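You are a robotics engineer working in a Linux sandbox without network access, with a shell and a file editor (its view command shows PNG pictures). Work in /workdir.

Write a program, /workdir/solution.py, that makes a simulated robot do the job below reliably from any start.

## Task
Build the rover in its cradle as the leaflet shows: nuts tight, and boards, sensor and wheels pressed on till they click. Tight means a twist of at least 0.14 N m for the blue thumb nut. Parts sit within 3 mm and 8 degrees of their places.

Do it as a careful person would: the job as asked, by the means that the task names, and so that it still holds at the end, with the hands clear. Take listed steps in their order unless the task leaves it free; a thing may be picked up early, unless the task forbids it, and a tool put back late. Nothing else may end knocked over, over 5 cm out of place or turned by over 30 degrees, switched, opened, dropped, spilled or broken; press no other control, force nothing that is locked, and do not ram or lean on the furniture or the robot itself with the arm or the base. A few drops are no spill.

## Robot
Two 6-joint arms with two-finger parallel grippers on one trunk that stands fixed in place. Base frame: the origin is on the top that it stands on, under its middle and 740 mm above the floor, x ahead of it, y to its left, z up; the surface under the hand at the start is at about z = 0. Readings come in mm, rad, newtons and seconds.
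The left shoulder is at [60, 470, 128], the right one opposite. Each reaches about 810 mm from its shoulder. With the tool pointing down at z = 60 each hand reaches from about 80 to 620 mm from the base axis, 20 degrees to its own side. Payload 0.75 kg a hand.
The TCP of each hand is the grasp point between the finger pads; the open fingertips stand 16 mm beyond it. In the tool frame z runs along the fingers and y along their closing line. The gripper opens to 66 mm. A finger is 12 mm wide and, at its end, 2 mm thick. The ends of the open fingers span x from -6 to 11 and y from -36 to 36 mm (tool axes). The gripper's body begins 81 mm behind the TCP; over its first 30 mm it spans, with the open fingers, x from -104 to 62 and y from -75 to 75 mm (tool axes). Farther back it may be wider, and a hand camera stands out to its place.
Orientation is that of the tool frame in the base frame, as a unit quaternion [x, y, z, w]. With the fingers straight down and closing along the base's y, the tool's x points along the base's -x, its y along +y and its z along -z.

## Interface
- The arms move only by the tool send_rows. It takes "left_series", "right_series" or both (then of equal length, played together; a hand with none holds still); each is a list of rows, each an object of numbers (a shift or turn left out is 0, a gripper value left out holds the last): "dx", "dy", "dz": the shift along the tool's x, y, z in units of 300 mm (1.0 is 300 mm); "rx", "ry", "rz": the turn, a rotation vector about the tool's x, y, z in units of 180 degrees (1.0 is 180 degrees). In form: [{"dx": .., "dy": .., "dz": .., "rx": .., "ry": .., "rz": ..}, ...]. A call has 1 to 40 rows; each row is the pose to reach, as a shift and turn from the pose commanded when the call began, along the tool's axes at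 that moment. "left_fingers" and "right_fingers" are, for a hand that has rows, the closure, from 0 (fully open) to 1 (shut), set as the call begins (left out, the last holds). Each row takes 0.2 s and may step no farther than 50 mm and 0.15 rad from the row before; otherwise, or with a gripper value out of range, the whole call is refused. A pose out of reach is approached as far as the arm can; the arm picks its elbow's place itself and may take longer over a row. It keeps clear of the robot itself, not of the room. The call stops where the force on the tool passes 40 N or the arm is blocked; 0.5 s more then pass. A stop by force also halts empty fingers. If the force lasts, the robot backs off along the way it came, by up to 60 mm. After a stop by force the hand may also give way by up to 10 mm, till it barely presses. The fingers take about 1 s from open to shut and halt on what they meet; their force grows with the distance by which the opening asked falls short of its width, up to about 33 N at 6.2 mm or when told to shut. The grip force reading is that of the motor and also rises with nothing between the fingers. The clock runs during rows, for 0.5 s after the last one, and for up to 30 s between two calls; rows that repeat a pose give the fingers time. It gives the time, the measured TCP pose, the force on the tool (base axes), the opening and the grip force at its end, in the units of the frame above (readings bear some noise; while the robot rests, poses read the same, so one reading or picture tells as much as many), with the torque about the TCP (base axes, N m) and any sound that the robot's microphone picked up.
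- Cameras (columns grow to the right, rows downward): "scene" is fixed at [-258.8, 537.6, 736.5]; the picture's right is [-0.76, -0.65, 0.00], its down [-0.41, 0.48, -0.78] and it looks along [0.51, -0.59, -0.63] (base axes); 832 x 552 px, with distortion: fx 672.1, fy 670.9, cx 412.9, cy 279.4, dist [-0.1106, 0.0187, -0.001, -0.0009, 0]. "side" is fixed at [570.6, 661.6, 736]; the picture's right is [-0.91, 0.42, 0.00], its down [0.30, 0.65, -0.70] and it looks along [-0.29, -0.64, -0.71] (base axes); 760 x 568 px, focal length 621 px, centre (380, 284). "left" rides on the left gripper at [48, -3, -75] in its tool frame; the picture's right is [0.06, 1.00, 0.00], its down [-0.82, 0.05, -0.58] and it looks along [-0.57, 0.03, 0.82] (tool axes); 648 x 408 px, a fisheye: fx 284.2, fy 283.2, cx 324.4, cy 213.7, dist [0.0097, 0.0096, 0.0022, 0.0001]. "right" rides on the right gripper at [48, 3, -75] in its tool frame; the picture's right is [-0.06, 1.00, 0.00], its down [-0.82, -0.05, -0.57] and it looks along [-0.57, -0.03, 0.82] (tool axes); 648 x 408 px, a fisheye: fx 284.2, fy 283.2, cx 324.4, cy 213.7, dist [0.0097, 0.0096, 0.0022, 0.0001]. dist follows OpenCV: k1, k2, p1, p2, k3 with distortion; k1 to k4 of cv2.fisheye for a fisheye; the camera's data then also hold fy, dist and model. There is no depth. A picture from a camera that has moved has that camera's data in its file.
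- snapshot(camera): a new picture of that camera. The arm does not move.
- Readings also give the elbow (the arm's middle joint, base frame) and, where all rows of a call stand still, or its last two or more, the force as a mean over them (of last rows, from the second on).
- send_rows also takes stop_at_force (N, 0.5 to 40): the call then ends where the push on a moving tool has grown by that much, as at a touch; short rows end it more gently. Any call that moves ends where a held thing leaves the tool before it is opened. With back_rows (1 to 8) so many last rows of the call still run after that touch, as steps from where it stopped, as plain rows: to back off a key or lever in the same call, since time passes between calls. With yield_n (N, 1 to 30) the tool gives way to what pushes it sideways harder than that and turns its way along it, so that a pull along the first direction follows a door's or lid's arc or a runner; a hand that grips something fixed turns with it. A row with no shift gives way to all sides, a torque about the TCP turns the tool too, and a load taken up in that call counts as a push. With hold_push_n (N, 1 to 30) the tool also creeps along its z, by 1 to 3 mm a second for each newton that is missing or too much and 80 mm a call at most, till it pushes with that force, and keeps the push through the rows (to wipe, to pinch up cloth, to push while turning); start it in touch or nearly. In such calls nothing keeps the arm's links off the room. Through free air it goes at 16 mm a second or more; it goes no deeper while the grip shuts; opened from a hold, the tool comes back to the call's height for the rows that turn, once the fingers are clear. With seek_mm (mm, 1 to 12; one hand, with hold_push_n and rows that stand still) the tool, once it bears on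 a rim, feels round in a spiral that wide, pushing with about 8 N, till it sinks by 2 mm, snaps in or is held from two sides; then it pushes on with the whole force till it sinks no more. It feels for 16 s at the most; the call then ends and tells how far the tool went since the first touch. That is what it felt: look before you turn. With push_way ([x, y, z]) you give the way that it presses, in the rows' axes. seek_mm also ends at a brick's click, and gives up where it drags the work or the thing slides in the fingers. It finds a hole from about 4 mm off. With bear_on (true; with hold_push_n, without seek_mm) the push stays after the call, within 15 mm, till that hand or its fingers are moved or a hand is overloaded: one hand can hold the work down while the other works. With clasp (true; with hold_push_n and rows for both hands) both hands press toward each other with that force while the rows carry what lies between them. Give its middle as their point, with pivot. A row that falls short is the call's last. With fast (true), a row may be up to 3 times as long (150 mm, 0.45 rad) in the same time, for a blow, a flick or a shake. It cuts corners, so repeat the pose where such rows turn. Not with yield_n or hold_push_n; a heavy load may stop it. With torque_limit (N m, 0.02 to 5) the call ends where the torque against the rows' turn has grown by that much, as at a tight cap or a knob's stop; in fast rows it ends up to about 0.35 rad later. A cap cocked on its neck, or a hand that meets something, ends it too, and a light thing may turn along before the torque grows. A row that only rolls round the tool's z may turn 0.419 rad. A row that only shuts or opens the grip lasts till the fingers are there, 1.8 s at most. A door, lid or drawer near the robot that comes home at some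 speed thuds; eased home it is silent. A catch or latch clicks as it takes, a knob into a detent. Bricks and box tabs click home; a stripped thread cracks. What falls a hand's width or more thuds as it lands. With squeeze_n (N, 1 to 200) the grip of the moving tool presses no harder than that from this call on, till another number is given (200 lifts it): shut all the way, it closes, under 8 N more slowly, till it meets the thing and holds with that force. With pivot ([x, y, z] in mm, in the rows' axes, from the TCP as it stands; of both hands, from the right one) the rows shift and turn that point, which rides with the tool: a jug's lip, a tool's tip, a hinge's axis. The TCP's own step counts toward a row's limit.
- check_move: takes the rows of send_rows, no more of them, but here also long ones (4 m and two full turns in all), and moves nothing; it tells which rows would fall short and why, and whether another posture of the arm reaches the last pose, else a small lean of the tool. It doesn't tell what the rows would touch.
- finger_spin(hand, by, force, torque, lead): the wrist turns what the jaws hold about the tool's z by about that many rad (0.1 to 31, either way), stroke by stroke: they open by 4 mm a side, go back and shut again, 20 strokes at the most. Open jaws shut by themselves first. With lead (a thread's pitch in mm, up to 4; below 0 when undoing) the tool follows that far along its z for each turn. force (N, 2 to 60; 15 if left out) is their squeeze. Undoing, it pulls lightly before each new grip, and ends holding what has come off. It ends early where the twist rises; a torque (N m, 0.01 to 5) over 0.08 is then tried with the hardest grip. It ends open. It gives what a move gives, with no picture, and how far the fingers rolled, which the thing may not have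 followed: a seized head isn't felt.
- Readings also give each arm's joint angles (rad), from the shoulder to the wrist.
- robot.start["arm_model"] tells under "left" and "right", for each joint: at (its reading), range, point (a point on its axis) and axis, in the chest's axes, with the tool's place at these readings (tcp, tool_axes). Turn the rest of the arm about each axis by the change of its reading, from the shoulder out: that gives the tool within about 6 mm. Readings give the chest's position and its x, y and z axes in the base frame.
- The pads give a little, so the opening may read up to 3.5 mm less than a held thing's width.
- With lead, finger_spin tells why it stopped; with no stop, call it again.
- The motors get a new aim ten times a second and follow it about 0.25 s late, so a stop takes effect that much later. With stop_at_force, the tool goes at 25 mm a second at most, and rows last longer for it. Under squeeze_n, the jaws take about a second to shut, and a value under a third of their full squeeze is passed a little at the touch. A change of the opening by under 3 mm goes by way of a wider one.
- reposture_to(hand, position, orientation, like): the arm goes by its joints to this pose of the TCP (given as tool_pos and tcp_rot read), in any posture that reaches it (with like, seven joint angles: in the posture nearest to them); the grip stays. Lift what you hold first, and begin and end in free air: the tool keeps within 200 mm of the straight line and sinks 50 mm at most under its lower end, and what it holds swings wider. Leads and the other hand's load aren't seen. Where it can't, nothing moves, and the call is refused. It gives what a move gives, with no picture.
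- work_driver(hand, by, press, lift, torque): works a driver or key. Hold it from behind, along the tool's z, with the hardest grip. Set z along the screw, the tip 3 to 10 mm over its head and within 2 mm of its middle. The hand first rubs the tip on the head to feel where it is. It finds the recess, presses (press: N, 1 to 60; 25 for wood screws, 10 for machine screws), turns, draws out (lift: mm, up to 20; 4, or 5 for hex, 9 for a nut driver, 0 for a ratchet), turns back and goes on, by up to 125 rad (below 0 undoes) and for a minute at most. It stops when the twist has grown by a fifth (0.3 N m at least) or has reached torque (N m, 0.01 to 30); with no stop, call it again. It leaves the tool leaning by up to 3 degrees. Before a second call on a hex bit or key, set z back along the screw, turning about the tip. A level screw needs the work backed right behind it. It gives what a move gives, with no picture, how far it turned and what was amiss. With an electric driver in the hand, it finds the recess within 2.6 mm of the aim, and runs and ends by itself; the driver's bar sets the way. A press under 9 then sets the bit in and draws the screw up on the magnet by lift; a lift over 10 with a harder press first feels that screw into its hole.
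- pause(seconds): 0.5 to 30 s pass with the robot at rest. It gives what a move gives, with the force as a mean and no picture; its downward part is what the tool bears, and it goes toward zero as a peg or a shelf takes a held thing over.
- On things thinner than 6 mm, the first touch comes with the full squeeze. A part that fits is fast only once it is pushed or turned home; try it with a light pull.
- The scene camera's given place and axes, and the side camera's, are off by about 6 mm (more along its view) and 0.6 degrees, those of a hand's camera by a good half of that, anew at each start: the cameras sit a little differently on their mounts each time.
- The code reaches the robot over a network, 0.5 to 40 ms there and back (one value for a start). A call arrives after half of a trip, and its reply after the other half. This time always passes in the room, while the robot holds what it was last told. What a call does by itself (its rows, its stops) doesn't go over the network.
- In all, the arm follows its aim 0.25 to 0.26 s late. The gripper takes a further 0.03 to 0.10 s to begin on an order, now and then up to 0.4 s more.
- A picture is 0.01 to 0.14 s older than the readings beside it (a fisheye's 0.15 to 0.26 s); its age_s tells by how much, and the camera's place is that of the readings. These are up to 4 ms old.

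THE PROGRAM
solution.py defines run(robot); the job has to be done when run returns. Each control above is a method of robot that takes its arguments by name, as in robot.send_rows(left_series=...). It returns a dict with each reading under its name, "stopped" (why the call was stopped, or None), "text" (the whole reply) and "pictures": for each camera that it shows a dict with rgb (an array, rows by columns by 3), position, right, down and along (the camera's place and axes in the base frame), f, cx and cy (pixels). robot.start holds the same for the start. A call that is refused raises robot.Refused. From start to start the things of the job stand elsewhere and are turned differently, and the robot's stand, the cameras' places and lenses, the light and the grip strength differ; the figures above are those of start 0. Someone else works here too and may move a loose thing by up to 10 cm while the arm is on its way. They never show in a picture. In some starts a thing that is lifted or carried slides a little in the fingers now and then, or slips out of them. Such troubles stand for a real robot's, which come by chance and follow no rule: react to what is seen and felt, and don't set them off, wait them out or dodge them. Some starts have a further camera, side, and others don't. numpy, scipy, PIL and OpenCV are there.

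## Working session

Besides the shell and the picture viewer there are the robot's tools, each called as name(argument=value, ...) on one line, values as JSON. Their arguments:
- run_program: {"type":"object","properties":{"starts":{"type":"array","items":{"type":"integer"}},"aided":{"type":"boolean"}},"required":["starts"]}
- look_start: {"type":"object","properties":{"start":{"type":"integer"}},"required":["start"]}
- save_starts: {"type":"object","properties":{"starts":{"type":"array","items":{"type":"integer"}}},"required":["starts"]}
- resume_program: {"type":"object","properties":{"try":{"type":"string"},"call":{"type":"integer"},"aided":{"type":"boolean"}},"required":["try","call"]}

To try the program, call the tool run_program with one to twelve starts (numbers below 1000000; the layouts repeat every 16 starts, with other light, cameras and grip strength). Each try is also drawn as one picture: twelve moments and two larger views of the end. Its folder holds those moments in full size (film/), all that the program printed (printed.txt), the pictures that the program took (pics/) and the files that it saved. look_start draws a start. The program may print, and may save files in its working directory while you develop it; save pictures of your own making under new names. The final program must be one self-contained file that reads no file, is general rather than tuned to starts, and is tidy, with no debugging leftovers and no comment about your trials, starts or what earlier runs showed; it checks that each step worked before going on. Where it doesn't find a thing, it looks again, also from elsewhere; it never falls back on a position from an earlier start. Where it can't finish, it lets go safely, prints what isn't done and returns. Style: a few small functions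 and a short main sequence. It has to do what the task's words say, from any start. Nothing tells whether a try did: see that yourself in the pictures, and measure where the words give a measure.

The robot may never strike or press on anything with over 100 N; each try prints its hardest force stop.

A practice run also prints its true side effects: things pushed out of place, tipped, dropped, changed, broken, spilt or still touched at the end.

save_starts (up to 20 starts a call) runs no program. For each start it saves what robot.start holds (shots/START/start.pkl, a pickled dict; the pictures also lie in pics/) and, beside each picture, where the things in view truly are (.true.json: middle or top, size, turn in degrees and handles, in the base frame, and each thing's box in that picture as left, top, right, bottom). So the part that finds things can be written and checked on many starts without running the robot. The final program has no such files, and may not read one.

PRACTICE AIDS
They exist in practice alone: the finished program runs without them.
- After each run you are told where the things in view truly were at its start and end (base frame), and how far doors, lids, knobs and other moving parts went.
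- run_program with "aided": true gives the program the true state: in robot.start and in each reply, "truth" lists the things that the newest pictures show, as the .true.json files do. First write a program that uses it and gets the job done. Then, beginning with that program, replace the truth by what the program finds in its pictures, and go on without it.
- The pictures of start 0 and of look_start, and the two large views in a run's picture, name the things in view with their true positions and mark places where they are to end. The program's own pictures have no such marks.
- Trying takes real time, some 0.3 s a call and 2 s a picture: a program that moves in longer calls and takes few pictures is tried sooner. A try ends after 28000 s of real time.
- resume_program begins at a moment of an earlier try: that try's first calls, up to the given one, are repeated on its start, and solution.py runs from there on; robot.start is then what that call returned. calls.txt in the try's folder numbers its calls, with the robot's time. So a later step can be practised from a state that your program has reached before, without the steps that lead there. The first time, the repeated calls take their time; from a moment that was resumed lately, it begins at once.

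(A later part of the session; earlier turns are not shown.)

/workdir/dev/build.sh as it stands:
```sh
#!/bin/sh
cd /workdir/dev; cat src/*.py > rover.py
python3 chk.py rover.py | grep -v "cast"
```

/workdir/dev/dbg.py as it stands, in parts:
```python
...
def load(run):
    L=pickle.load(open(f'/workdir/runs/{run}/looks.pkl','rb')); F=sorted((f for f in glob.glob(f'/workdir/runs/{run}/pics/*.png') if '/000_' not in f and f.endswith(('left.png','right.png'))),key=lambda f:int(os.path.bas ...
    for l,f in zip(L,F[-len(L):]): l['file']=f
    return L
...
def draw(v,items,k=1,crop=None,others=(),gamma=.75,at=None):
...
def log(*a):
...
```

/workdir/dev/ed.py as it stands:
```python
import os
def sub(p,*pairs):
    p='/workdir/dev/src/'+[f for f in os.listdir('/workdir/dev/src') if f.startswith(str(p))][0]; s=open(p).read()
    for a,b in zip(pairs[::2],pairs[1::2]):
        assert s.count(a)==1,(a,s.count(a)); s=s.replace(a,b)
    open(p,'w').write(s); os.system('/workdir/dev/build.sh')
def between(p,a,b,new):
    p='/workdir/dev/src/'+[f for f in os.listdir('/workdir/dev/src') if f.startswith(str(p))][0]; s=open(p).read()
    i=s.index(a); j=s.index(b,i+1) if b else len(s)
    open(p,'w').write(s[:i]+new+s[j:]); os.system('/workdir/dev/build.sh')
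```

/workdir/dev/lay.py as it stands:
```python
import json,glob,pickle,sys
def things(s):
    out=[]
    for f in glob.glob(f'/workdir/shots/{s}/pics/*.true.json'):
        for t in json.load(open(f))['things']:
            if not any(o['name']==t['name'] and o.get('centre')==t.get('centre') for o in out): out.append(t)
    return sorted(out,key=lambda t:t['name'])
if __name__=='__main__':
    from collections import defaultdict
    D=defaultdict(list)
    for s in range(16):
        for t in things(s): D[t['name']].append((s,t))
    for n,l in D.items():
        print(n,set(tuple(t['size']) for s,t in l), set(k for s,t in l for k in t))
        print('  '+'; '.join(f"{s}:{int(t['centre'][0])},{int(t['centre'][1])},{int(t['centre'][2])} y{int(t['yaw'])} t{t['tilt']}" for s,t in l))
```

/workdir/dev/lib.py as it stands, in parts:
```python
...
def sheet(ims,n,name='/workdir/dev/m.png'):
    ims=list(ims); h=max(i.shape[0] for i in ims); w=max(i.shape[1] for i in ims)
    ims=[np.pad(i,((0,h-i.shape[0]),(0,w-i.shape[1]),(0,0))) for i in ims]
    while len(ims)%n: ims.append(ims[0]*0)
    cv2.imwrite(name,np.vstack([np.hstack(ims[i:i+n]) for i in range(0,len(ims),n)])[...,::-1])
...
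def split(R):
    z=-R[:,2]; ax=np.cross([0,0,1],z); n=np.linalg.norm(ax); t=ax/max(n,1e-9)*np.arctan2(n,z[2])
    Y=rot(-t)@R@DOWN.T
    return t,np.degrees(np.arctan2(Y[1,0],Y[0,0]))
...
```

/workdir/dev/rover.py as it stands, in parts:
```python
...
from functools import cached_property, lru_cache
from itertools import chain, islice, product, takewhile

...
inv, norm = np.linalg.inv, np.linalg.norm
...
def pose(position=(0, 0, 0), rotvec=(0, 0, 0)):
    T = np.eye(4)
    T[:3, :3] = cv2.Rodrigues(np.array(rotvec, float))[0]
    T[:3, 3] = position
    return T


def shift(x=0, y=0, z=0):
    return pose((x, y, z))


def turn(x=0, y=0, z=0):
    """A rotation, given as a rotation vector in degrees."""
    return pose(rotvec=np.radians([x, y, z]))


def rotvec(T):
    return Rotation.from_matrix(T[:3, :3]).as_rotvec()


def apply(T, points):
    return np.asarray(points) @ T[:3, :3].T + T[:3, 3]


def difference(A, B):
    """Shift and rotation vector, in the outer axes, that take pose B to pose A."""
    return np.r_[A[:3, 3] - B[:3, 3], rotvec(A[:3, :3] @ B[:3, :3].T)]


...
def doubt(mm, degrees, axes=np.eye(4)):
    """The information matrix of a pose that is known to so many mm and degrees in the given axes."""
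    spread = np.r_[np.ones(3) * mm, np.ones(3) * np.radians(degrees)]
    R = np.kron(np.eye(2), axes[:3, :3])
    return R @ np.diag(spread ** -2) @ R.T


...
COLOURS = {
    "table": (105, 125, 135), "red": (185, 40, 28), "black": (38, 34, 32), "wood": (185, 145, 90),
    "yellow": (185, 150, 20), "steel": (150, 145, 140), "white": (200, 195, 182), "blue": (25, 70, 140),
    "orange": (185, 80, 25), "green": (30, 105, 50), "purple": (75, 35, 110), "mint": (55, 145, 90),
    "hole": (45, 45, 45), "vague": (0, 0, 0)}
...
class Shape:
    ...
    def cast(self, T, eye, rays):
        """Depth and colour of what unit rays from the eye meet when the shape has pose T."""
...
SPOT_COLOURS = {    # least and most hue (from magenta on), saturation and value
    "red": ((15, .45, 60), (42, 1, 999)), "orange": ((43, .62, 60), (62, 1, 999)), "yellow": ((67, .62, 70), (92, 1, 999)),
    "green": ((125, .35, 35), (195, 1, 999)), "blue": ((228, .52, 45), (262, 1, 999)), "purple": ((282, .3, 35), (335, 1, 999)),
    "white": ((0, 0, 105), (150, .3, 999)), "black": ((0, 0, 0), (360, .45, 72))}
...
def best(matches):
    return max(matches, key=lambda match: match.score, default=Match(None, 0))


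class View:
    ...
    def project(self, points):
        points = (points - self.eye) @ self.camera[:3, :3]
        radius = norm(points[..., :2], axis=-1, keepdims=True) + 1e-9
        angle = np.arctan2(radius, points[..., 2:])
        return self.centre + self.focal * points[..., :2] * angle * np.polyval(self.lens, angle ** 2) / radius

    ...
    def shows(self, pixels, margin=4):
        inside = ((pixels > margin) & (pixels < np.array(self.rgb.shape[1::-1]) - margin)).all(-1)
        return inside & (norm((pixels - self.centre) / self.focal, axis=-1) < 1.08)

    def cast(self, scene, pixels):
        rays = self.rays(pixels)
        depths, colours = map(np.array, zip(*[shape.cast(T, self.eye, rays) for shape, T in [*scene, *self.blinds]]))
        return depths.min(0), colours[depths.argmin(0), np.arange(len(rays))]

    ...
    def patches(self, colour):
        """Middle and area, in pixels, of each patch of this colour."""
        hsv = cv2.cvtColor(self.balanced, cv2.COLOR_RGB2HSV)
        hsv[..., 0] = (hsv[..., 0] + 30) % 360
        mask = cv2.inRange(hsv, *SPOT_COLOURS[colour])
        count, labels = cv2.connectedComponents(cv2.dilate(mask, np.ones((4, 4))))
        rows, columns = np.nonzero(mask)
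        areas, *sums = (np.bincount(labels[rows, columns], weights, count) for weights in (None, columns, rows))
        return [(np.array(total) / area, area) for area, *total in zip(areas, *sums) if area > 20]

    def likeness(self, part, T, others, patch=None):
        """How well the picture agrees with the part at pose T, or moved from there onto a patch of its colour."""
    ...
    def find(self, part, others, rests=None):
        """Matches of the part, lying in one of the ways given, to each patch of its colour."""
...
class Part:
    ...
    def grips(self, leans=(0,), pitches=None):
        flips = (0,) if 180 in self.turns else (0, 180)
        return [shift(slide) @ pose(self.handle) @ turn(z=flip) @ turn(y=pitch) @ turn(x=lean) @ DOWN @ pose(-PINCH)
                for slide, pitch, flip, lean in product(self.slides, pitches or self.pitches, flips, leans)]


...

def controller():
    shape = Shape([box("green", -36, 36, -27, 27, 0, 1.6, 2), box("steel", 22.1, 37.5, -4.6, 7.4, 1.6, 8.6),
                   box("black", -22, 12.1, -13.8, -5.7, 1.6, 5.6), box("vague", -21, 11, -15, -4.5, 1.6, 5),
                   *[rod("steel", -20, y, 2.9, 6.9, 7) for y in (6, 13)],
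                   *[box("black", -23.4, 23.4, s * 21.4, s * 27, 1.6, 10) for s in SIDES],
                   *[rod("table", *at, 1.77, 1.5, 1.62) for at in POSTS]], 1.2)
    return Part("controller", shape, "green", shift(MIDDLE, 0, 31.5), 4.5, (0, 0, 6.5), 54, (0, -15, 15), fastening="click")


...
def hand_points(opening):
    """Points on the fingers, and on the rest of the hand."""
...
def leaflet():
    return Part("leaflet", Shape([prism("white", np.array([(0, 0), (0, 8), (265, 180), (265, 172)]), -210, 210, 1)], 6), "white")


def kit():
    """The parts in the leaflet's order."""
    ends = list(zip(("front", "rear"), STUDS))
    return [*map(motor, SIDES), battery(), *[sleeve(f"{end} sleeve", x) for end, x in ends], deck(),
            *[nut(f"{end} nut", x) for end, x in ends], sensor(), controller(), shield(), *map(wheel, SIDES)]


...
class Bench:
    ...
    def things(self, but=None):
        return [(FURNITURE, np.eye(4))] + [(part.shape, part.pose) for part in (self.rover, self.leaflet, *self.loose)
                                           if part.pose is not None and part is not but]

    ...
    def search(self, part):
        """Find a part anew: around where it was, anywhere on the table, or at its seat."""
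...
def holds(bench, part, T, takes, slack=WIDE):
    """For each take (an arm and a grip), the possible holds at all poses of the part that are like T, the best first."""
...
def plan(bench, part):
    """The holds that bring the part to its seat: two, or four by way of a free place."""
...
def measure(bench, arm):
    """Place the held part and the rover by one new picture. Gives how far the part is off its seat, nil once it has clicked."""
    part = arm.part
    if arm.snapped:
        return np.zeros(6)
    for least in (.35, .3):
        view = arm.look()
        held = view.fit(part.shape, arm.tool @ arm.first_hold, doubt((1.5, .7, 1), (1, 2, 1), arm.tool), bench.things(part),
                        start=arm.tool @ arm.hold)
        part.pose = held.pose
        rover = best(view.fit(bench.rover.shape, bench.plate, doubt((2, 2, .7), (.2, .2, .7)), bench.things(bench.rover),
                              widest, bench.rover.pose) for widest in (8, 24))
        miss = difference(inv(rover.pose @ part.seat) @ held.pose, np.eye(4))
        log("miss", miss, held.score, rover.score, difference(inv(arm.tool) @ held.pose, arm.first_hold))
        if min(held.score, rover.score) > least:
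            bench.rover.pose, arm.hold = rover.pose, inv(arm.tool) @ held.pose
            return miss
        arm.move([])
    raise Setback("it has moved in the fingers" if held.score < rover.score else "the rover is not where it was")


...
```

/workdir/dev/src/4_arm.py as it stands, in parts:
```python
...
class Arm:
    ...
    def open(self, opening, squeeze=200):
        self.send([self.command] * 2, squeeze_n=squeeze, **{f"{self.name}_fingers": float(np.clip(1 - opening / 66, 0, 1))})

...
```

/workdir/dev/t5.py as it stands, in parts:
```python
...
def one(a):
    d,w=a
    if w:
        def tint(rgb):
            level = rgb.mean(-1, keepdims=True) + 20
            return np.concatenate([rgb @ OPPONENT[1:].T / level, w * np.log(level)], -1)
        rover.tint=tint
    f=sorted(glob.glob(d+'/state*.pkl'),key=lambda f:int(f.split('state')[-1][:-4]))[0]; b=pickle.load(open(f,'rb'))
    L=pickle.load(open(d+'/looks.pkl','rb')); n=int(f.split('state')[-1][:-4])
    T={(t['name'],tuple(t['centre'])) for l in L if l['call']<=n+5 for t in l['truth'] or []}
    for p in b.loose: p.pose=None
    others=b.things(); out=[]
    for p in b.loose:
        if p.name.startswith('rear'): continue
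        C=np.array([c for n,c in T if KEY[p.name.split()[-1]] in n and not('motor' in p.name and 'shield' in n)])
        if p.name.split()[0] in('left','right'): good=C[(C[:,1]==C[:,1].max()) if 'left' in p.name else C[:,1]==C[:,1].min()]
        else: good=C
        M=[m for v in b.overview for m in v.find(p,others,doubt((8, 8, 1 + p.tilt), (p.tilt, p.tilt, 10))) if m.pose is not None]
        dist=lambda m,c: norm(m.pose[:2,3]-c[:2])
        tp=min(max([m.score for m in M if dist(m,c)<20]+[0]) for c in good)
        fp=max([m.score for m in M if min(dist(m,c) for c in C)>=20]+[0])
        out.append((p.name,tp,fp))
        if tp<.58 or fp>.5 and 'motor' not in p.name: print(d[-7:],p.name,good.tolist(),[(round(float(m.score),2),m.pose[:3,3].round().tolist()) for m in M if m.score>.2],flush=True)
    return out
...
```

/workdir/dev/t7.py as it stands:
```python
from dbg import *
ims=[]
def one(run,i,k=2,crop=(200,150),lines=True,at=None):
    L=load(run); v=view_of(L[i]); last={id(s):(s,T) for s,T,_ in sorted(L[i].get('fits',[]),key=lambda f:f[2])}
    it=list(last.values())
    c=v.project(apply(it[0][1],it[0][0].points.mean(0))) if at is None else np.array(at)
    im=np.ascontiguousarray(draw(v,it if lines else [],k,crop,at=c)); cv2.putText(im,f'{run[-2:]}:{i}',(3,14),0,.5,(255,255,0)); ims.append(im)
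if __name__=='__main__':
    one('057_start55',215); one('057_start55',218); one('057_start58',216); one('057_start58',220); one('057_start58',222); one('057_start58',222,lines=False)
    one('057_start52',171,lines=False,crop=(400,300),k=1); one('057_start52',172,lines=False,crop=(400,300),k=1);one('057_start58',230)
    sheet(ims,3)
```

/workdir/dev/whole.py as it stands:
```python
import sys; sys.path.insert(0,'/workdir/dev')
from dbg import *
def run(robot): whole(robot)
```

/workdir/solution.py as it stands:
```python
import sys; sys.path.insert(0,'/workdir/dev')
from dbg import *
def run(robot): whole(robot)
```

View /workdir/dev/m.png

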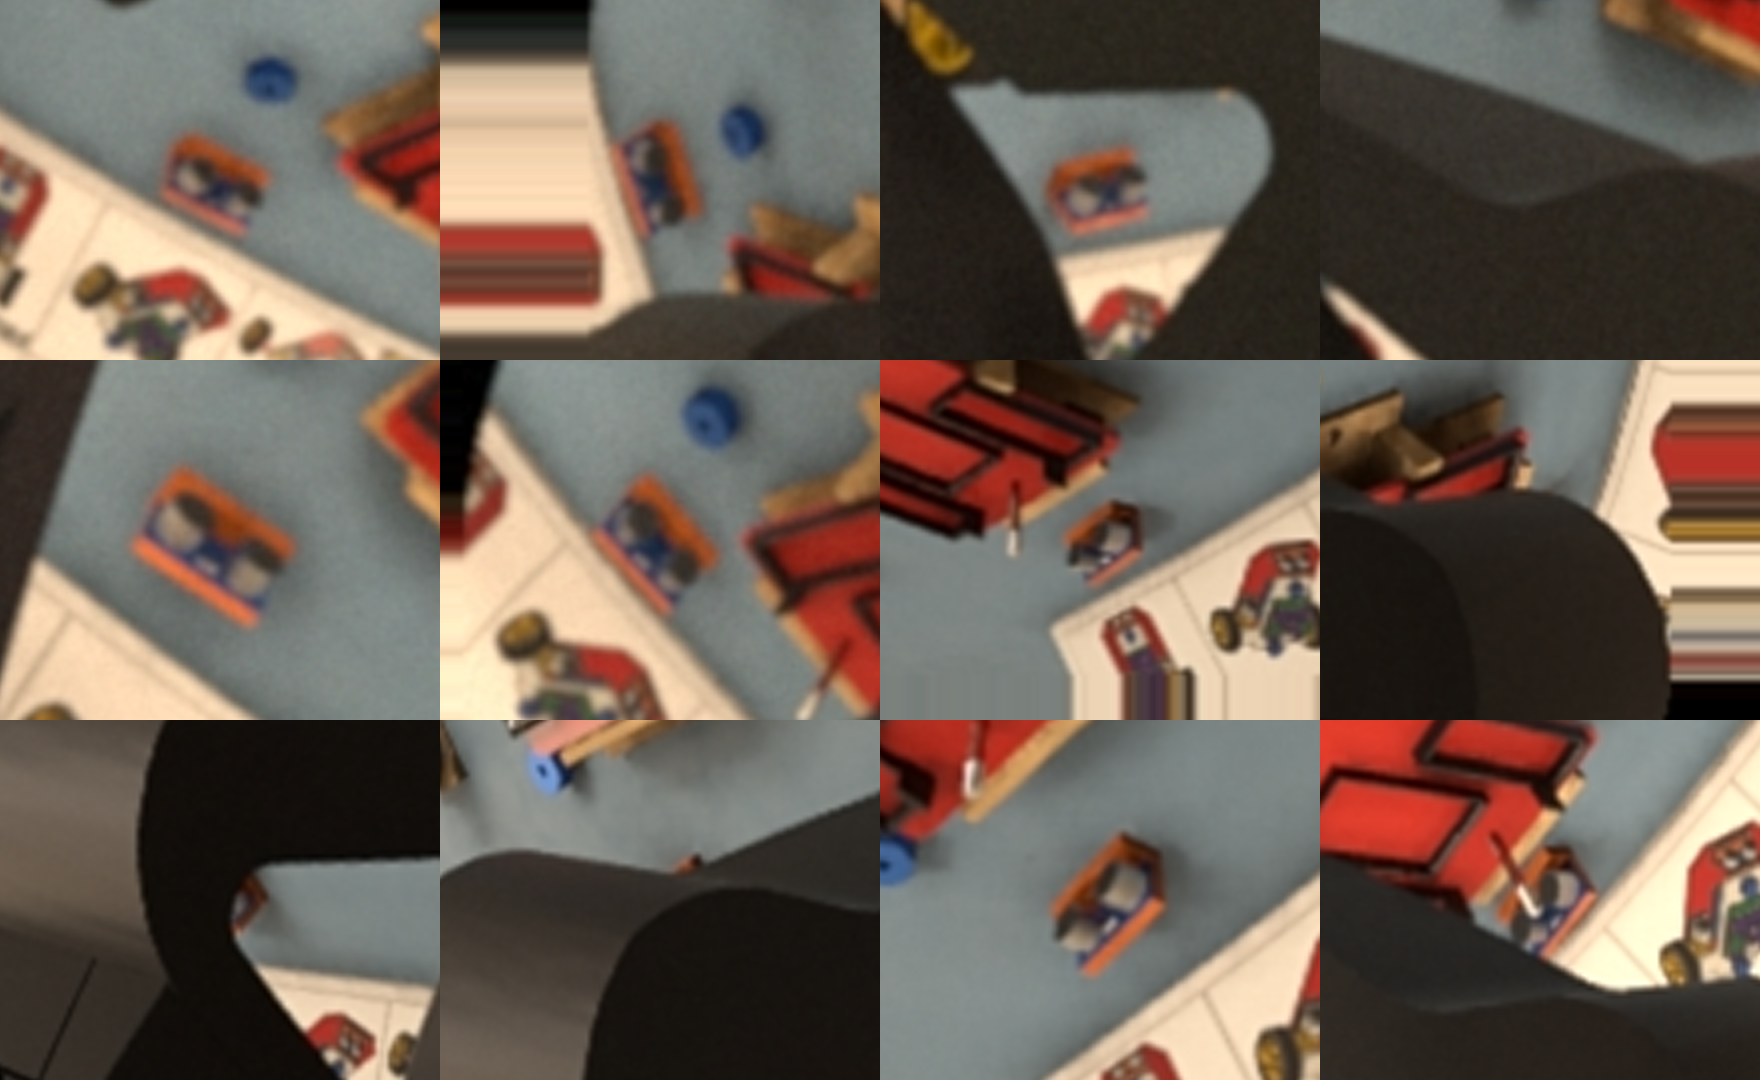

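```bash
cd /workdir/dev; cat > t13.py <<'E'
from dbg import *
import glob
from multiprocessing import Pool
KEY={'motor':'gear motor','battery':'battery','sleeve':'sleeve','deck':'deck','nut':'nut','sensor':'sensor','controller':'controller','shield':'shield','wheel':'wheel'}
def first(run):
    f=sorted(glob.glob(run+'/state*.pkl'),key=lambda f:int(f.split('state')[-1][:-4]))[0]
    b=pickle.load(open(f,'rb')); L=pickle.load(open(run+'/looks.pkl','rb')); tr={}
    for l in L[:32]:
        for t in l['truth'] or []: tr[(t['name'],round(t['centre'][0]/8),round(t['centre'][1]/8))]=t
    return b,list(tr.values())
def job(a):
    run,names=a; b,tr=first(run); out={}
    for p in b.loose: p.pose=None
    for p in kit():
        k=p.name.split()[-1]
        if k in out or k not in names: continue
        ts=np.array([t['centre'] for t in tr if KEY[k] in t['name']]); good=[[] for _ in ts]; bad=[0]
        for v in b.overview:
            for m in v.find(p,b.things()):
                if m.score>0:
                    d=norm(ts[:,:2]-apply(m.pose,p.shape.points.mean(0))[:2],axis=1)
                    (good[d.argmin()] if d.min()<25 else bad).append(m.score)
        out[k]=(min(max(g+[0]) for g in good),min(sum(s>.4 for s in g) for g in good),max(bad))
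    return run,out
RUNS=sorted(r for n in ('057','061','071') for r in glob.glob(f'/workdir/runs/{n}_start*'))
def stats(names):
    with Pool(2) as P: R=P.map(job,[(r,names) for r in RUNS])
    for k in names:
        a=np.array([o[k] for _,o in R]); w=np.argsort(a[:,0])[:3]
        print(k,'best',np.sort(a[:,0])[[0,1,2,len(a)//2]],'views',np.sort(a[:,1])[[0,1,2,3,len(a)//2]],'false',np.sort(a[:,2])[-3:],[R[i][0].split('/')[-1] for i in w])
if __name__=='__main__': stats(sys.argv[1:] or list(KEY))
E
time python3 t13.py; python3 - <<'E'
from t13 import *
for run in RUNS:
    b,tr=first(run); p=[p for p in b.loose if p.name=='sensor'][0]
    if p.pose is None: p.pose=shift(503.8,-61.7)@turn(z=7.6)
    row=[]
    for q,c in ((p,'orange'),(b.rover,'red')):
      H=[]
      v=min((v for v in b.overview if v.shows(v.project(q.pose[:3,3]),30) and not np.isfinite(v.cast([],v.project(q.pose[:3,3])[None])[0][0])),key=lambda v:norm(v.eye-q.pose[:3,3]))
      g=np.mgrid[:648,:408].T.reshape(-1,2); g=g[norm(g-v.project(q.pose[:3,3]),axis=1)<80]; col=v.cast([(q.shape,q.pose)],g)[1]
      m=np.zeros((408,648),np.uint8); g=g[col==list(COLOURS).index(c)]; m[g[:,1],g[:,0]]=1; m=cv2.erode(m,np.ones((2,2)))
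      hsv=cv2.cvtColor(v.balanced,cv2.COLOR_RGB2HSV)[m>0]; hsv[:,0]=(hsv[:,0]+30)%360
      row+=[np.percentile(hsv[:,0],(20,50,80)).round(),np.percentile(hsv[:,1],(20,50,80))]
    print(run[-6:],*row)
E
```

```text
motor best [0.79 0.79 0.8  0.83] views [3. 3. 3. 3. 4.] false [0.55 0.56 0.57] ['057_start59', '061_start71', '057_start58']
battery best [0.69 0.71 0.71 0.83] views [1. 1. 1. 1. 3.] false [0. 0. 0.] ['071_start108', '061_start74', '061_start76']
sleeve best [0.48 0.53 0.53 0.68] views [1. 1. 1. 1. 3.] false [0.42 0.42 0.66] ['057_start59', '071_start106', '061_start75']
deck best [0.53 0.53 0.66 0.78] views [1. 2. 3. 4. 6.] false [0.3  0.35 0.36] ['061_start69', '071_start101', '057_start65']
nut best [0.76 0.77 0.78 0.83] views [1. 1. 2. 2. 4.] false [0.41 0.43 0.51] ['057_start65', '071_start97', '071_start96']
sensor best [0.   0.   0.42 0.73] views [0. 0. 1. 1. 2.] false [0. 0. 0.] ['071_start108', '061_start76', '061_start74']
controller best [0.49 0.51 0.71 0.8 ] views [1. 1. 1. 1. 2.] false [0. 0. 0.] ['061_start76', '071_start108', '061_start71']
shield best [0.15 0.78 0.79 0.85] views [0. 1. 2. 2. 3.] false [0. 0. 0.] ['057_start55', '057_start59', '071_start108']
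wheel best [0.69 0.7  0.7  0.78] views [2. 2. 2. 2. 3.] false [0.22 0.25 0.25] ['057_start61', '071_start99', '061_start77']
tart34 [ 44. 229. 264.] [0.16 0.25 0.5 ] [35. 37. 39.] [0.67 0.71 0.79]
tart52 [49. 52. 55.] [0.26 0.62 0.75] [34. 34. 34.] [0.8  0.81 0.82]
tart55 [44. 49. 51.] [0.32 0.55 0.67] [35. 35. 36.] [0.75 0.8  0.81]
tart56 [51. 53. 54.] [0.61 0.71 0.76] [34. 35. 35.] [0.83 0.85 0.86]
tart57 [52. 54. 54.] [0.7  0.82 0.84] [35. 35. 36.] [0.84 0.86 0.88]
tart58 [ 48.  51. 235.] [0.06 0.3  0.57] [34. 34. 34.] [0.74 0.8  0.83]
tart59 [43. 51. 53.] [0.35 0.66 0.77] [35. 35. 36.] [0.71 0.77 0.78]
tart61 [51. 53. 53.] [0.69 0.79 0.81] [34. 34. 34.] [0.83 0.85 0.86]
tart63 [45. 51. 54.] [0.45 0.69 0.76] [35. 35. 35.] [0.81 0.83 0.85]
tart64 [44. 49. 51.] [0.37 0.57 0.67] [34. 35. 35.] [0.83 0.85 0.86]
tart65 [50. 53. 54.] [0.6  0.8  0.84] [34. 35. 35.] [0.81 0.83 0.84]
tart67 [47. 51. 52.] [0.52 0.66 0.72] [34. 35. 35.] [0.78 0.81 0.82]
tart68 [43. 50. 53.] [0.33 0.63 0.77] [34. 34. 35.] [0.81 0.83 0.84]
tart69 [49. 52. 53.] [0.57 0.71 0.77] [34. 35. 35.] [0.83 0.84 0.86]
tart70 [46. 50. 52.] [0.29 0.58 0.74] [35. 37. 39.] [0.65 0.69 0.78]
tart71 [45. 51. 53.] [0.4  0.62 0.73] [35. 35. 35.] [0.84 0.86 0.87]
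tart72 [50. 52. 53.] [0.55 0.69 0.76] [35. 35. 35.] [0.83 0.85 0.86]
tart74 [ 52.  54. 178.] [0.07 0.35 0.71] [33. 34. 35.] [0.73 0.8  0.83]
tart75 [47. 52. 53.] [0.4  0.73 0.8 ] [35. 35. 35.] [0.71 0.77 0.79]
tart76 [47. 50. 52.] [0.56 0.63 0.73] [34. 35. 35.] [0.84 0.85 0.86]
tart77 [52. 53. 54.] [0.66 0.77 0.79] [34. 35. 35.] [0.82 0.84 0.85]
tart78 [45. 52. 54.] [0.45 0.75 0.82] [34. 34. 35.] [0.83 0.84 0.86]
tart79 [45. 51. 53.] [0.46 0.71 0.78] [34. 35. 35.] [0.82 0.84 0.86]
tart80 [47. 50. 51.] [0.54 0.63 0.68] [35. 35. 35.] [0.83 0.85 0.86]
art100 [45. 52. 54.] [0.26 0.6  0.77] [34. 35. 35.] [0.83 0.85 0.87]
art101 [50. 53. 54.] [0.56 0.73 0.79] [35. 35. 35.] [0.83 0.85 0.86]
art106 [ 51.  53. 108.] [0.09 0.39 0.7 ] [33. 34. 34.] [0.72 0.78 0.82]
art107 [46. 52. 53.] [0.47 0.74 0.8 ] [34. 35. 35.] [0.69 0.78 0.79]
art108 [46. 49. 52.] [0.5  0.59 0.7 ] [35. 35. 35.] [0.81 0.84 0.85]
tart93 [49. 53. 54.] [0.52 0.78 0.8 ] [34. 35. 35.] [0.81 0.83 0.84]
tart94 [48. 53. 54.] [0.44 0.77 0.84] [35. 35. 35.] [0.85 0.86 0.87]
tart95 [48. 52. 53.] [0.4  0.69 0.77] [34. 34. 35.] [0.8  0.83 0.84]
tart96 [48. 50. 51.] [0.51 0.62 0.69] [35. 35. 36.] [0.85 0.87 0.88]
tart97 [50. 54. 54.] [0.62 0.82 0.86] [35. 35. 35.] [0.84 0.85 0.87]
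tart98 [ 49. 231. 262.] [0.17 0.24 0.48] [35. 37. 39.] [0.64 0.68 0.78]
tart99 [46. 51. 52.] [0.46 0.69 0.75] [34. 35. 35.] [0.78 0.81 0.82]
real	4m7.834s
user	7m21.680s
sys	0m1.821s
```

```bash
cd /workdir/dev; cat > t14.py <<'E'
from t13 import *
for r in (((41,.5,60),(58,1,999)),((41,.42,55),(57,1,999)),((43,.35,55),(57,1,999)),((39,.42,55),(59,1,999))):
    SPOT_COLOURS['orange']=r; print(r); stats(['sensor'])
for r in (((125,.25,30),(195,1,999)),((115,.3,25),(200,1,999))):
    SPOT_COLOURS['green']=r; print(r); stats(['controller'])
for r in (((275,.22,30),(345,1,999)),):
    SPOT_COLOURS['purple']=r; print(r); stats(['shield'])
E
time python3 t14.py
```

```text
((41, 0.5, 60), (58, 1, 999))
sensor best [0.27 0.42 0.43 0.73] views [0. 1. 1. 1. 3.] false [0.29 0.29 0.31] ['071_start108', '061_start74', '071_start106']
((41, 0.42, 55), (57, 1, 999))
sensor best [0.27 0.43 0.47 0.73] views [0. 1. 1. 1. 3.] false [0.29 0.29 0.31] ['071_start108', '071_start106', '057_start58']
((43, 0.35, 55), (57, 1, 999))
sensor best [0.27 0.43 0.47 0.73] views [0. 1. 1. 1. 3.] false [0.2  0.22 0.3 ] ['071_start108', '071_start106', '057_start58']
((39, 0.42, 55), (59, 1, 999))
sensor best [0.27 0.43 0.47 0.73] views [0. 1. 1. 1. 3.] false [0.35 0.36 0.39] ['071_start108', '071_start106', '057_start58']
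((125, 0.25, 30), (195, 1, 999))
controller best [0.49 0.67 0.71 0.8 ] views [1. 1. 1. 1. 3.] false [0. 0. 0.] ['061_start76', '071_start108', '061_start71']
((115, 0.3, 25), (200, 1, 999))
controller best [0.63 0.67 0.71 0.8 ] views [1. 1. 1. 1. 2.] false [0. 0. 0.] ['061_start76', '071_start108', '061_start71']
((275, 0.22, 30), (345, 1, 999))
shield best [0.54 0.78 0.79 0.85] views [1. 2. 2. 2. 3.] false [0. 0. 0.] ['057_start55', '057_start59', '071_start108']
real	3m1.503s
user	5m18.446s
sys	0m8.080s
```

```bash
cd /workdir/dev; python3 - <<'E'
from ed import *
sub(2,"((43, .62, 60), (62, 1, 999))","((42, .4, 55), (57, 1, 999))","((125, .35, 35), (195, 1, 999))","((115, .28, 25), (198, 1, 999))","((282, .3, 35), (335, 1, 999))","((275, .22, 30), (345, 1, 999))")
E
cat > t14.py <<'E'
from t13 import *
ims=[]
for run in ('071_start108','071_start106','057_start58','061_start76'):
    b,tr=first('/workdir/runs/'+run); p=[p for p in b.loose if p.name=='sensor'][0]; t=[t for t in tr if 'sensor' in t['name']][0]; p.pose=None
    T=shift(*t['centre'][:2])@turn(z=t['yaw']+90)
    vs=sorted((v for v in b.overview if v.shows(v.project(T[:3,3]),30) and not np.isfinite(v.cast([],v.project(T[:3,3])[None])[0][0])),key=lambda v:norm(v.eye-T[:3,3]))[:2]
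    for v in vs:
        g=best(v.likeness(p,shift(x,y)@T,b.things()) for x in range(-10,11,2) for y in range(-10,11,2))
        m=v.fit(p.shape,g.pose,doubt((8,8,1.5),(.5,.5,10)),b.things(),3); f=best(v.find(p,b.things()))
        print(run,round(norm(v.eye-T[:3,3])),'true like',round(g.score,2),'edge',round(m.score,2),round(v.likeness(p,m.pose,b.things()).score,2),'found',round(f.score,2),f.pose is not None and fmt(difference(f.pose,m.pose)),[(c.round(),int(a)) for c,a in v.patches('orange') if norm(c-v.project(T[:3,3]))<40])
        ims.append(draw(v,[(p.shape,m.pose)],6,(70,60),gamma=1))
sheet(ims,4)
E
python3 t14.py
```

```text
071_start108 374 true like 0.74 edge 0.76 0.77 found 0.27 [-0.4 -0.8 1.0 0.2 0.0 -179.8] [(array([257., 228.]), 232), (array([249., 246.]), 105)]
071_start108 423 true like 0.77 edge 0.82 0.74 found 0 False [(array([325., 284.]), 149), (array([334., 298.]), 78)]
071_start106 427 true like 0.69 edge 0.88 0.71 found 0.43 [-0.4 -0.1 0.6 -0.1 -0.1 -180.0] [(array([70., 28.]), 103), (array([88., 32.]), 257)]
071_start106 648 true like 0.52 edge 0.64 0.59 found 0 False [(array([415., 279.]), 73)]
057_start58 424 true like 0.67 edge 0.97 0.68 found 0.47 [-0.2 -0.0 0.4 0.1 0.2 179.6] [(array([68., 24.]), 106), (array([87., 29.]), 252)]
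057_start58 648 true like 0.46 edge 0.56 0.67 found 0 False [(array([414., 282.]), 70)]
061_start76 375 true like 0.78 edge 0.71 0.76 found 0.25 [-0.3 -0.6 0.8 0.2 0.1 -179.2] [(array([258., 226.]), 228), (array([250., 243.]), 109)]
061_start76 421 true like 0.75 edge 0.84 0.7 found 0.65 [0.0 -0.0 -0.0 0.0 0.0 0.0] [(array([333., 287.]), 235)]
```

View /workdir/dev/m.png

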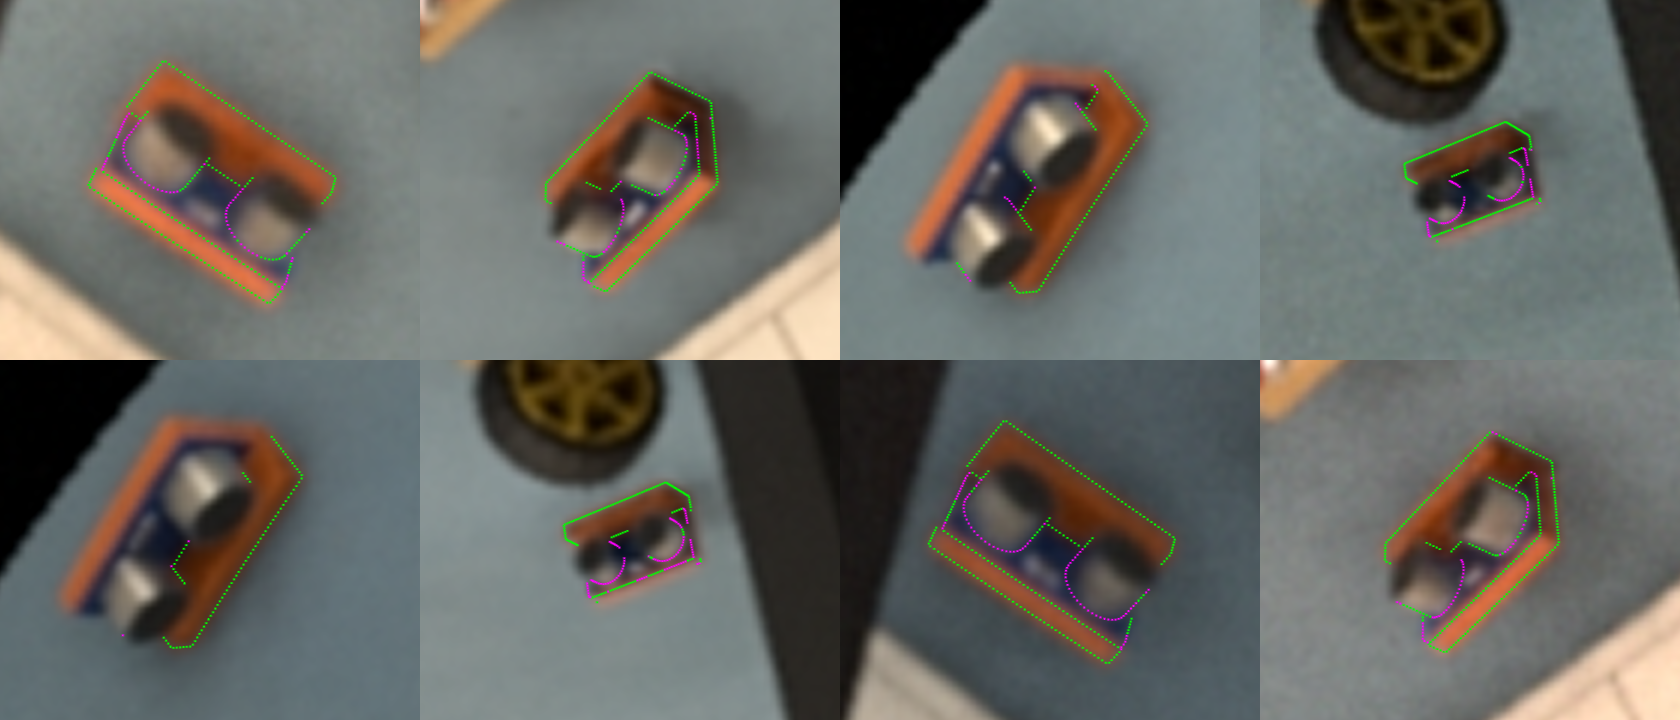

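```bash
cd /workdir/dev; python3 - <<'E'
from ed import *
sub(1,"from itertools import chain, islice","from itertools import chain, combinations, islice")
sub(2,'''of each patch of this colour."""''','''of each patch of this colour, and of each pair of neighbouring ones."""''',
'''        return [(np.array(total) / area, area) for area, *total in zip(areas, *sums) if area > 20]
''','''        singles = [(np.array(total) / area, area) for area, *total in zip(areas, *sums) if area > 20]
        return singles + [((p * a + q * b) / (a + b), a + b) for (p, a), (q, b) in combinations(singles, 2)
                          if norm(p - q) < 3 * min(a, b) ** .5]
''')
E
time python3 t13.py
```

```text
UNUSED combinations
motor best [0.79 0.79 0.8  0.83] views [3. 3. 3. 3. 4.] false [0.56 0.56 0.57] ['057_start59', '061_start71', '057_start58']
battery best [0.69 0.71 0.71 0.83] views [1. 1. 1. 1. 3.] false [0. 0. 0.] ['071_start108', '061_start74', '061_start76']
sleeve best [0.48 0.53 0.53 0.68] views [1. 1. 1. 1. 3.] false [0.42 0.42 0.66] ['057_start59', '071_start106', '061_start75']
deck best [0.53 0.53 0.66 0.78] views [1. 2. 3. 4. 6.] false [0.3  0.35 0.36] ['061_start69', '071_start101', '057_start65']
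nut best [0.76 0.77 0.78 0.83] views [1. 1. 2. 2. 4.] false [0.41 0.43 0.51] ['057_start65', '071_start97', '071_start96']
sensor best [0.65 0.66 0.67 0.73] views [1. 2. 2. 2. 3.] false [0.28 0.29 0.32] ['061_start76', '057_start63', '071_start106']
controller best [0.63 0.67 0.71 0.8 ] views [1. 1. 1. 1. 2.] false [0. 0. 0.] ['061_start76', '071_start108', '061_start71']
shield best [0.54 0.78 0.79 0.85] views [1. 2. 2. 2. 3.] false [0. 0. 0.] ['057_start55', '057_start59', '071_start108']
wheel best [0.69 0.7  0.7  0.78] views [2. 2. 2. 2. 4.] false [0.25 0.25 0.3 ] ['057_start61', '071_start99', '061_start77']
real	5m7.544s
user	9m11.546s
sys	0m1.784s
```

```bash
cd /workdir/dev; python3 - <<'E'
from t7 import *
one('071_start94',88,3,(200,200)); one('071_start94',96,3,(200,200)); one('071_start94',96,3,(200,200),lines=False)
sheet(ims,3)
import re,glob,collections
S=collections.defaultdict(list)
for f in glob.glob('/workdir/runs/0[67]1_start*/log.txt'):
    name=None
    for l in open(f):
        m=re.match(r'\d+/\d+ (?:left |right |front |rear )?(\w+) (left|right) \d',l)
        if m: name=m[1]
        m=re.search(r'miss \[.*?\] ([\d.]+) ([\d.]+)',l)
        if m: S[name].append((float(m[1]),float(m[2])))
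for k,v in S.items(): print(k,len(v),np.percentile(v,(0,1,5,50),axis=0).T.round(2).tolist())
E
```

```text
motor 439 [[0.49, 0.55, 0.58, 0.7], [0.74, 0.75, 0.78, 0.88]]
battery 221 [[0.65, 0.69, 0.74, 0.87], [0.66, 0.69, 0.7, 0.74]]
sleeve 540 [[0.29, 0.36, 0.45, 0.7], [0.52, 0.58, 0.64, 0.79]]
deck 217 [[0.8, 0.81, 0.84, 0.9], [0.56, 0.62, 0.64, 0.78]]
nut 310 [[0.66, 0.68, 0.73, 0.88], [0.59, 0.64, 0.66, 0.78]]
sensor 166 [[0.46, 0.48, 0.52, 0.69], [0.63, 0.66, 0.67, 0.76]]
controller 151 [[0.56, 0.58, 0.61, 0.75], [0.65, 0.66, 0.68, 0.79]]
shield 135 [[0.27, 0.43, 0.8, 0.94], [0.63, 0.64, 0.66, 0.78]]
wheel 261 [[0.75, 0.79, 0.82, 0.92], [0.28, 0.32, 0.42, 0.54]]
```

View /workdir/dev/m.png

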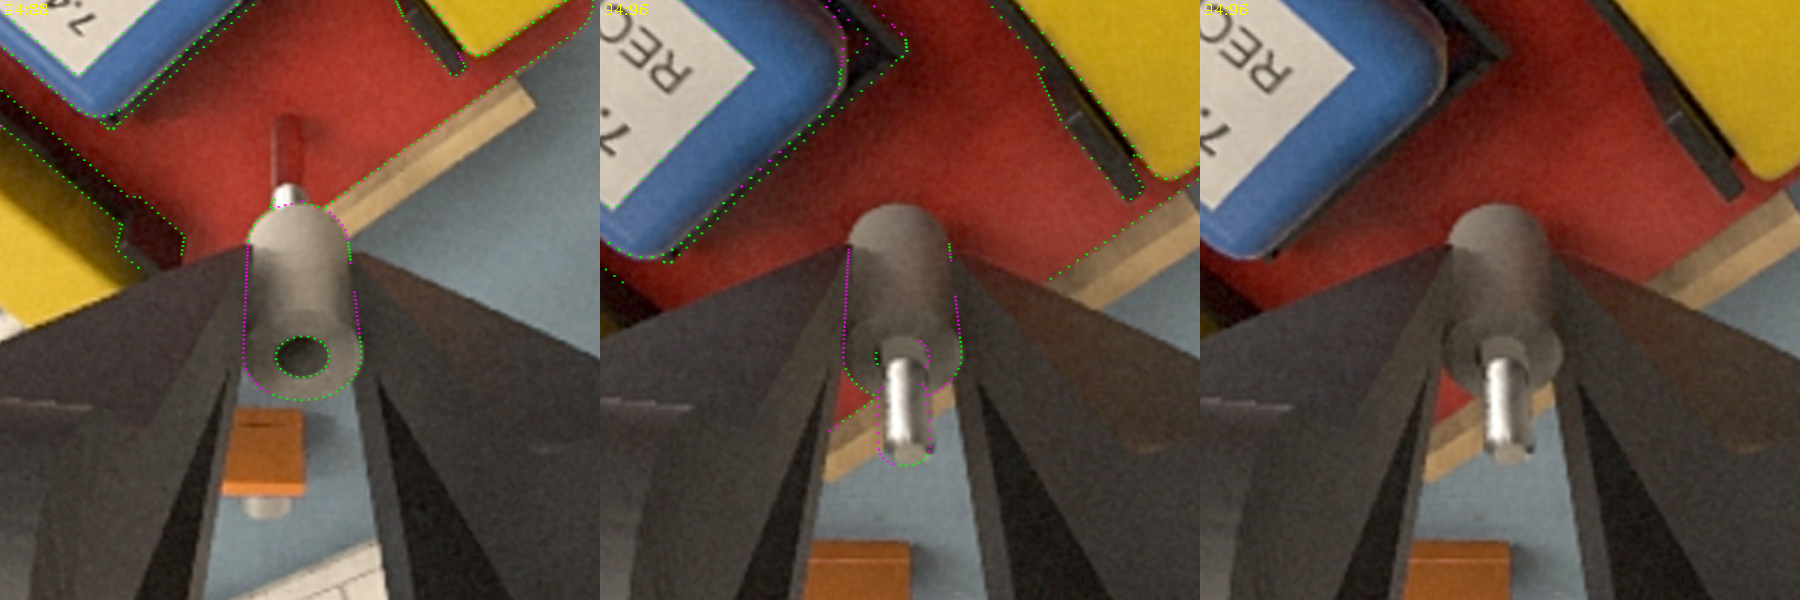

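```bash
cd /workdir/dev; python3 - <<'E'
from ed import *
sub(7,"        if min(held.score, rover.score) > least:","        hidden = .15 * (miss[2] < 0)    # the share of its edges that the seat covers\n        if min(held.score + hidden, rover.score) > least:")
E
head -c 900 lay.py; for f in t5 t6 t8 t9; do echo "--- $f"; head -c 500 $f.py; done
```

```text
import json,glob,pickle,sys
def things(s):
    out=[]
    for f in glob.glob(f'/workdir/shots/{s}/pics/*.true.json'):
        for t in json.load(open(f))['things']:
            if not any(o['name']==t['name'] and o.get('centre')==t.get('centre') for o in out): out.append(t)
    return sorted(out,key=lambda t:t['name'])
if __name__=='__main__':
    from collections import defaultdict
    D=defaultdict(list)
    for s in range(16):
        for t in things(s): D[t['name']].append((s,t))
    for n,l in D.items():
        print(n,set(tuple(t['size']) for s,t in l), set(k for s,t in l for k in t))
        print('  '+'; '.join(f"{s}:{int(t['centre'][0])},{int(t['centre'][1])},{int(t['centre'][2])} y{int(t['yaw'])} t{t['tilt']}" for s,t in l))
--- t5
from dbg import *
import rover, multiprocessing as mp
KEY={'motor':'motor','battery':'pack','sleeve':'sleeve','deck':'deck','nut':'nut','sensor':'sensor','controller':'board','shield':'shield','wheel':'wheel'}
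def one(a):
    d,w=a
    if w:
        def tint(rgb):
            level = rgb.mean(-1, keepdims=True) + 20
            return np.concatenate([rgb @ OPPONENT[1:].T / level, w * np.log(level)], -1)
        rover.tint=tint
    f=sorted(glob.glob(d+'/state*.pkl'),key=lambda f:int(f.split('sta--- t6
from t4 import *
import multiprocessing as mp
def one(s):
    rng=np.random.default_rng(s); b=world(s%16); out=[]
    for p in list(b.loose):
        P=p.pose
        for k in range(20 if P is not None else 0):
            a=rng.uniform(0,6.28); p.pose=pose(rng.uniform(40,100)*np.array([np.cos(a),np.sin(a),0]))@P
            if p.name=='deck': p.pose[2,3]=0
            pts=apply(p.pose,p.shape.points)
            if min(sh.gap(T,pts,10) for sh,T in b.fixtures+b.things(p))>3 and p.pose[0,3]>-90:
--- t8
from dbg import *
import collections
K={len(p.shape.points):p for p in kit() if len(p.turns)==1}
KIT=kit(); R=collections.defaultdict(list)
for d in sorted(glob.glob('/workdir/runs/05[57]_start*')):
    run=os.path.basename(d); L=load(run)
    txt=open(d+'/log.txt').read()
    import re
    for m in re.finditer(r'^\d+/(\d+) (left motor|right motor|deck|sensor|controller|shield) (left|right)',txt,re.M):
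        l=L[int(m[1])+1]; sh,T,sc=l['fits'][0]; v=view_of(l); P=[p for p in KIT if p.name==m[2--- t9
from t7 import *
for i in (10,11,12,15,17,19): one('059_start2',i,k=2,crop=(150,130))
for i in (197,200): one('060_start9',i,k=2,crop=(150,130))
sheet(ims,4)
```

```bash
cd /workdir/dev; cat > t15.py <<'E'
from t13 import *
rover.log=lambda *a:None
Arm.open=lambda *a,**k:None
def may(s,T,m):
    f,b=hand_points(50); P=apply(T,np.vstack([f,b]))
    return FURNITURE.gap(np.eye(4),P,30)>2+m
Arm.may_reach=may
def one(seed):
    rng=np.random.default_rng(seed); run=RUNS[seed%len(RUNS)]; b,_=first(run); out=[]
    for _ in range(99):
        c=np.array([rng.choice([189,239,289,339,389],p=[.2,.3,.2,.25,.05]),rng.choice([-60,-10,40])]); d=c-b.plate[:2,3]
        if abs(d).max()<60: break
    S=shift(*d); b.plate=b.rover.pose=S@b.plate; b.leaflet.pose=S@b.leaflet.pose; b.fixtures=[(s,S@T) for s,T in b.fixtures]
    for v in b.overview: v.camera=S@v.camera; v.eye=v.camera[:3,3]
    old={p:S@p.pose for p in b.loose if p.pose is not None}
    for p in old: p.pose=old[p]
    for p in old:
        if 'wheel' in p.name: continue
        for k in range(300):
            T=shift(*rng.normal(0,25+k/3,2))@old[p]@turn(z=rng.uniform(-1,1)*(15 if 'motor' in p.name else 180)); pts=apply(T,p.shape.points)
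            if min(sh.gap(U,pts,30) for sh,U in b.fixtures+b.things(p))>15 and T[0,3]>-60 and min(norm(a.shoulder[:2]-T[:2,3]) for a in b.arms)<640: p.pose=T; break
    for p in list(b.loose):
        if p.pose is not None:
            try:
                r=plan(b,p)
                if max(h.cost for h in r)>50: out.append(f'{p.name} {[round(h.cost) for h in r]} {fmt(p.pose[:2,3])}')
            except Setback: out.append(f'FAIL {p.name} {fmt(p.pose[:2,3])} {rotvec(p.pose)[2]*57.3:.0f} targets {sum(map(len,holds(b,p,b.plate@p.seat,product(b.arms,p.grips()),NARROW)))}')
        b.add(p)
    return seed,c,round(b.leaflet.pose[0,3]),out
if __name__=='__main__':
    with Pool(2) as P:
        for r in P.imap(one,range(int(sys.argv[1]),int(sys.argv[2]))):
            if r[3]: print(*r,flush=True)
E
time timeout 570 python3 t15.py 0 108
```

```text
real	9m30.010s
user	0m0.432s
sys	0m0.099s
```

```bash
cd /workdir/dev; pkill -f t15.py; cat > t16.py <<'E'
from t15 import *
import faulthandler; faulthandler.dump_traceback_later(100,exit=True)
for s in range(4):
    t=time.time(); print(one(s),round(time.time()-t),flush=True)
E
python3 t16.py 2>&1 | tail -12
```

```text
(0, array([289, -10]), 513, []) 19
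(1, array([339, -60]), 520, []) 21
(2, array([239, -60]), 443, []) 19
(3, array([339, -60]), 525, []) 18
```

```bash
cd /workdir/dev; ./build.sh; grep -n "hidden\|combinations" rover.py; sed -i 's/if r\[3\]: print/print/' t15.py; (nohup nice python3 t15.py 0 108 > t15.out 2>&1 &); cp whole.py ../solution.py; ls ../runs | tail -2
```

```text
5:from itertools import chain, combinations, islice, product, takewhile
313:        return singles + [((p * a + q * b) / (a + b), a + b) for (p, a), (q, b) in combinations(singles, 2)
1131:        hidden = .15 * (miss[2] < 0)    # the share of its edges that the seat covers
1132:        if min(held.score + hidden, rover.score) > least:
071_start98
071_start99
```

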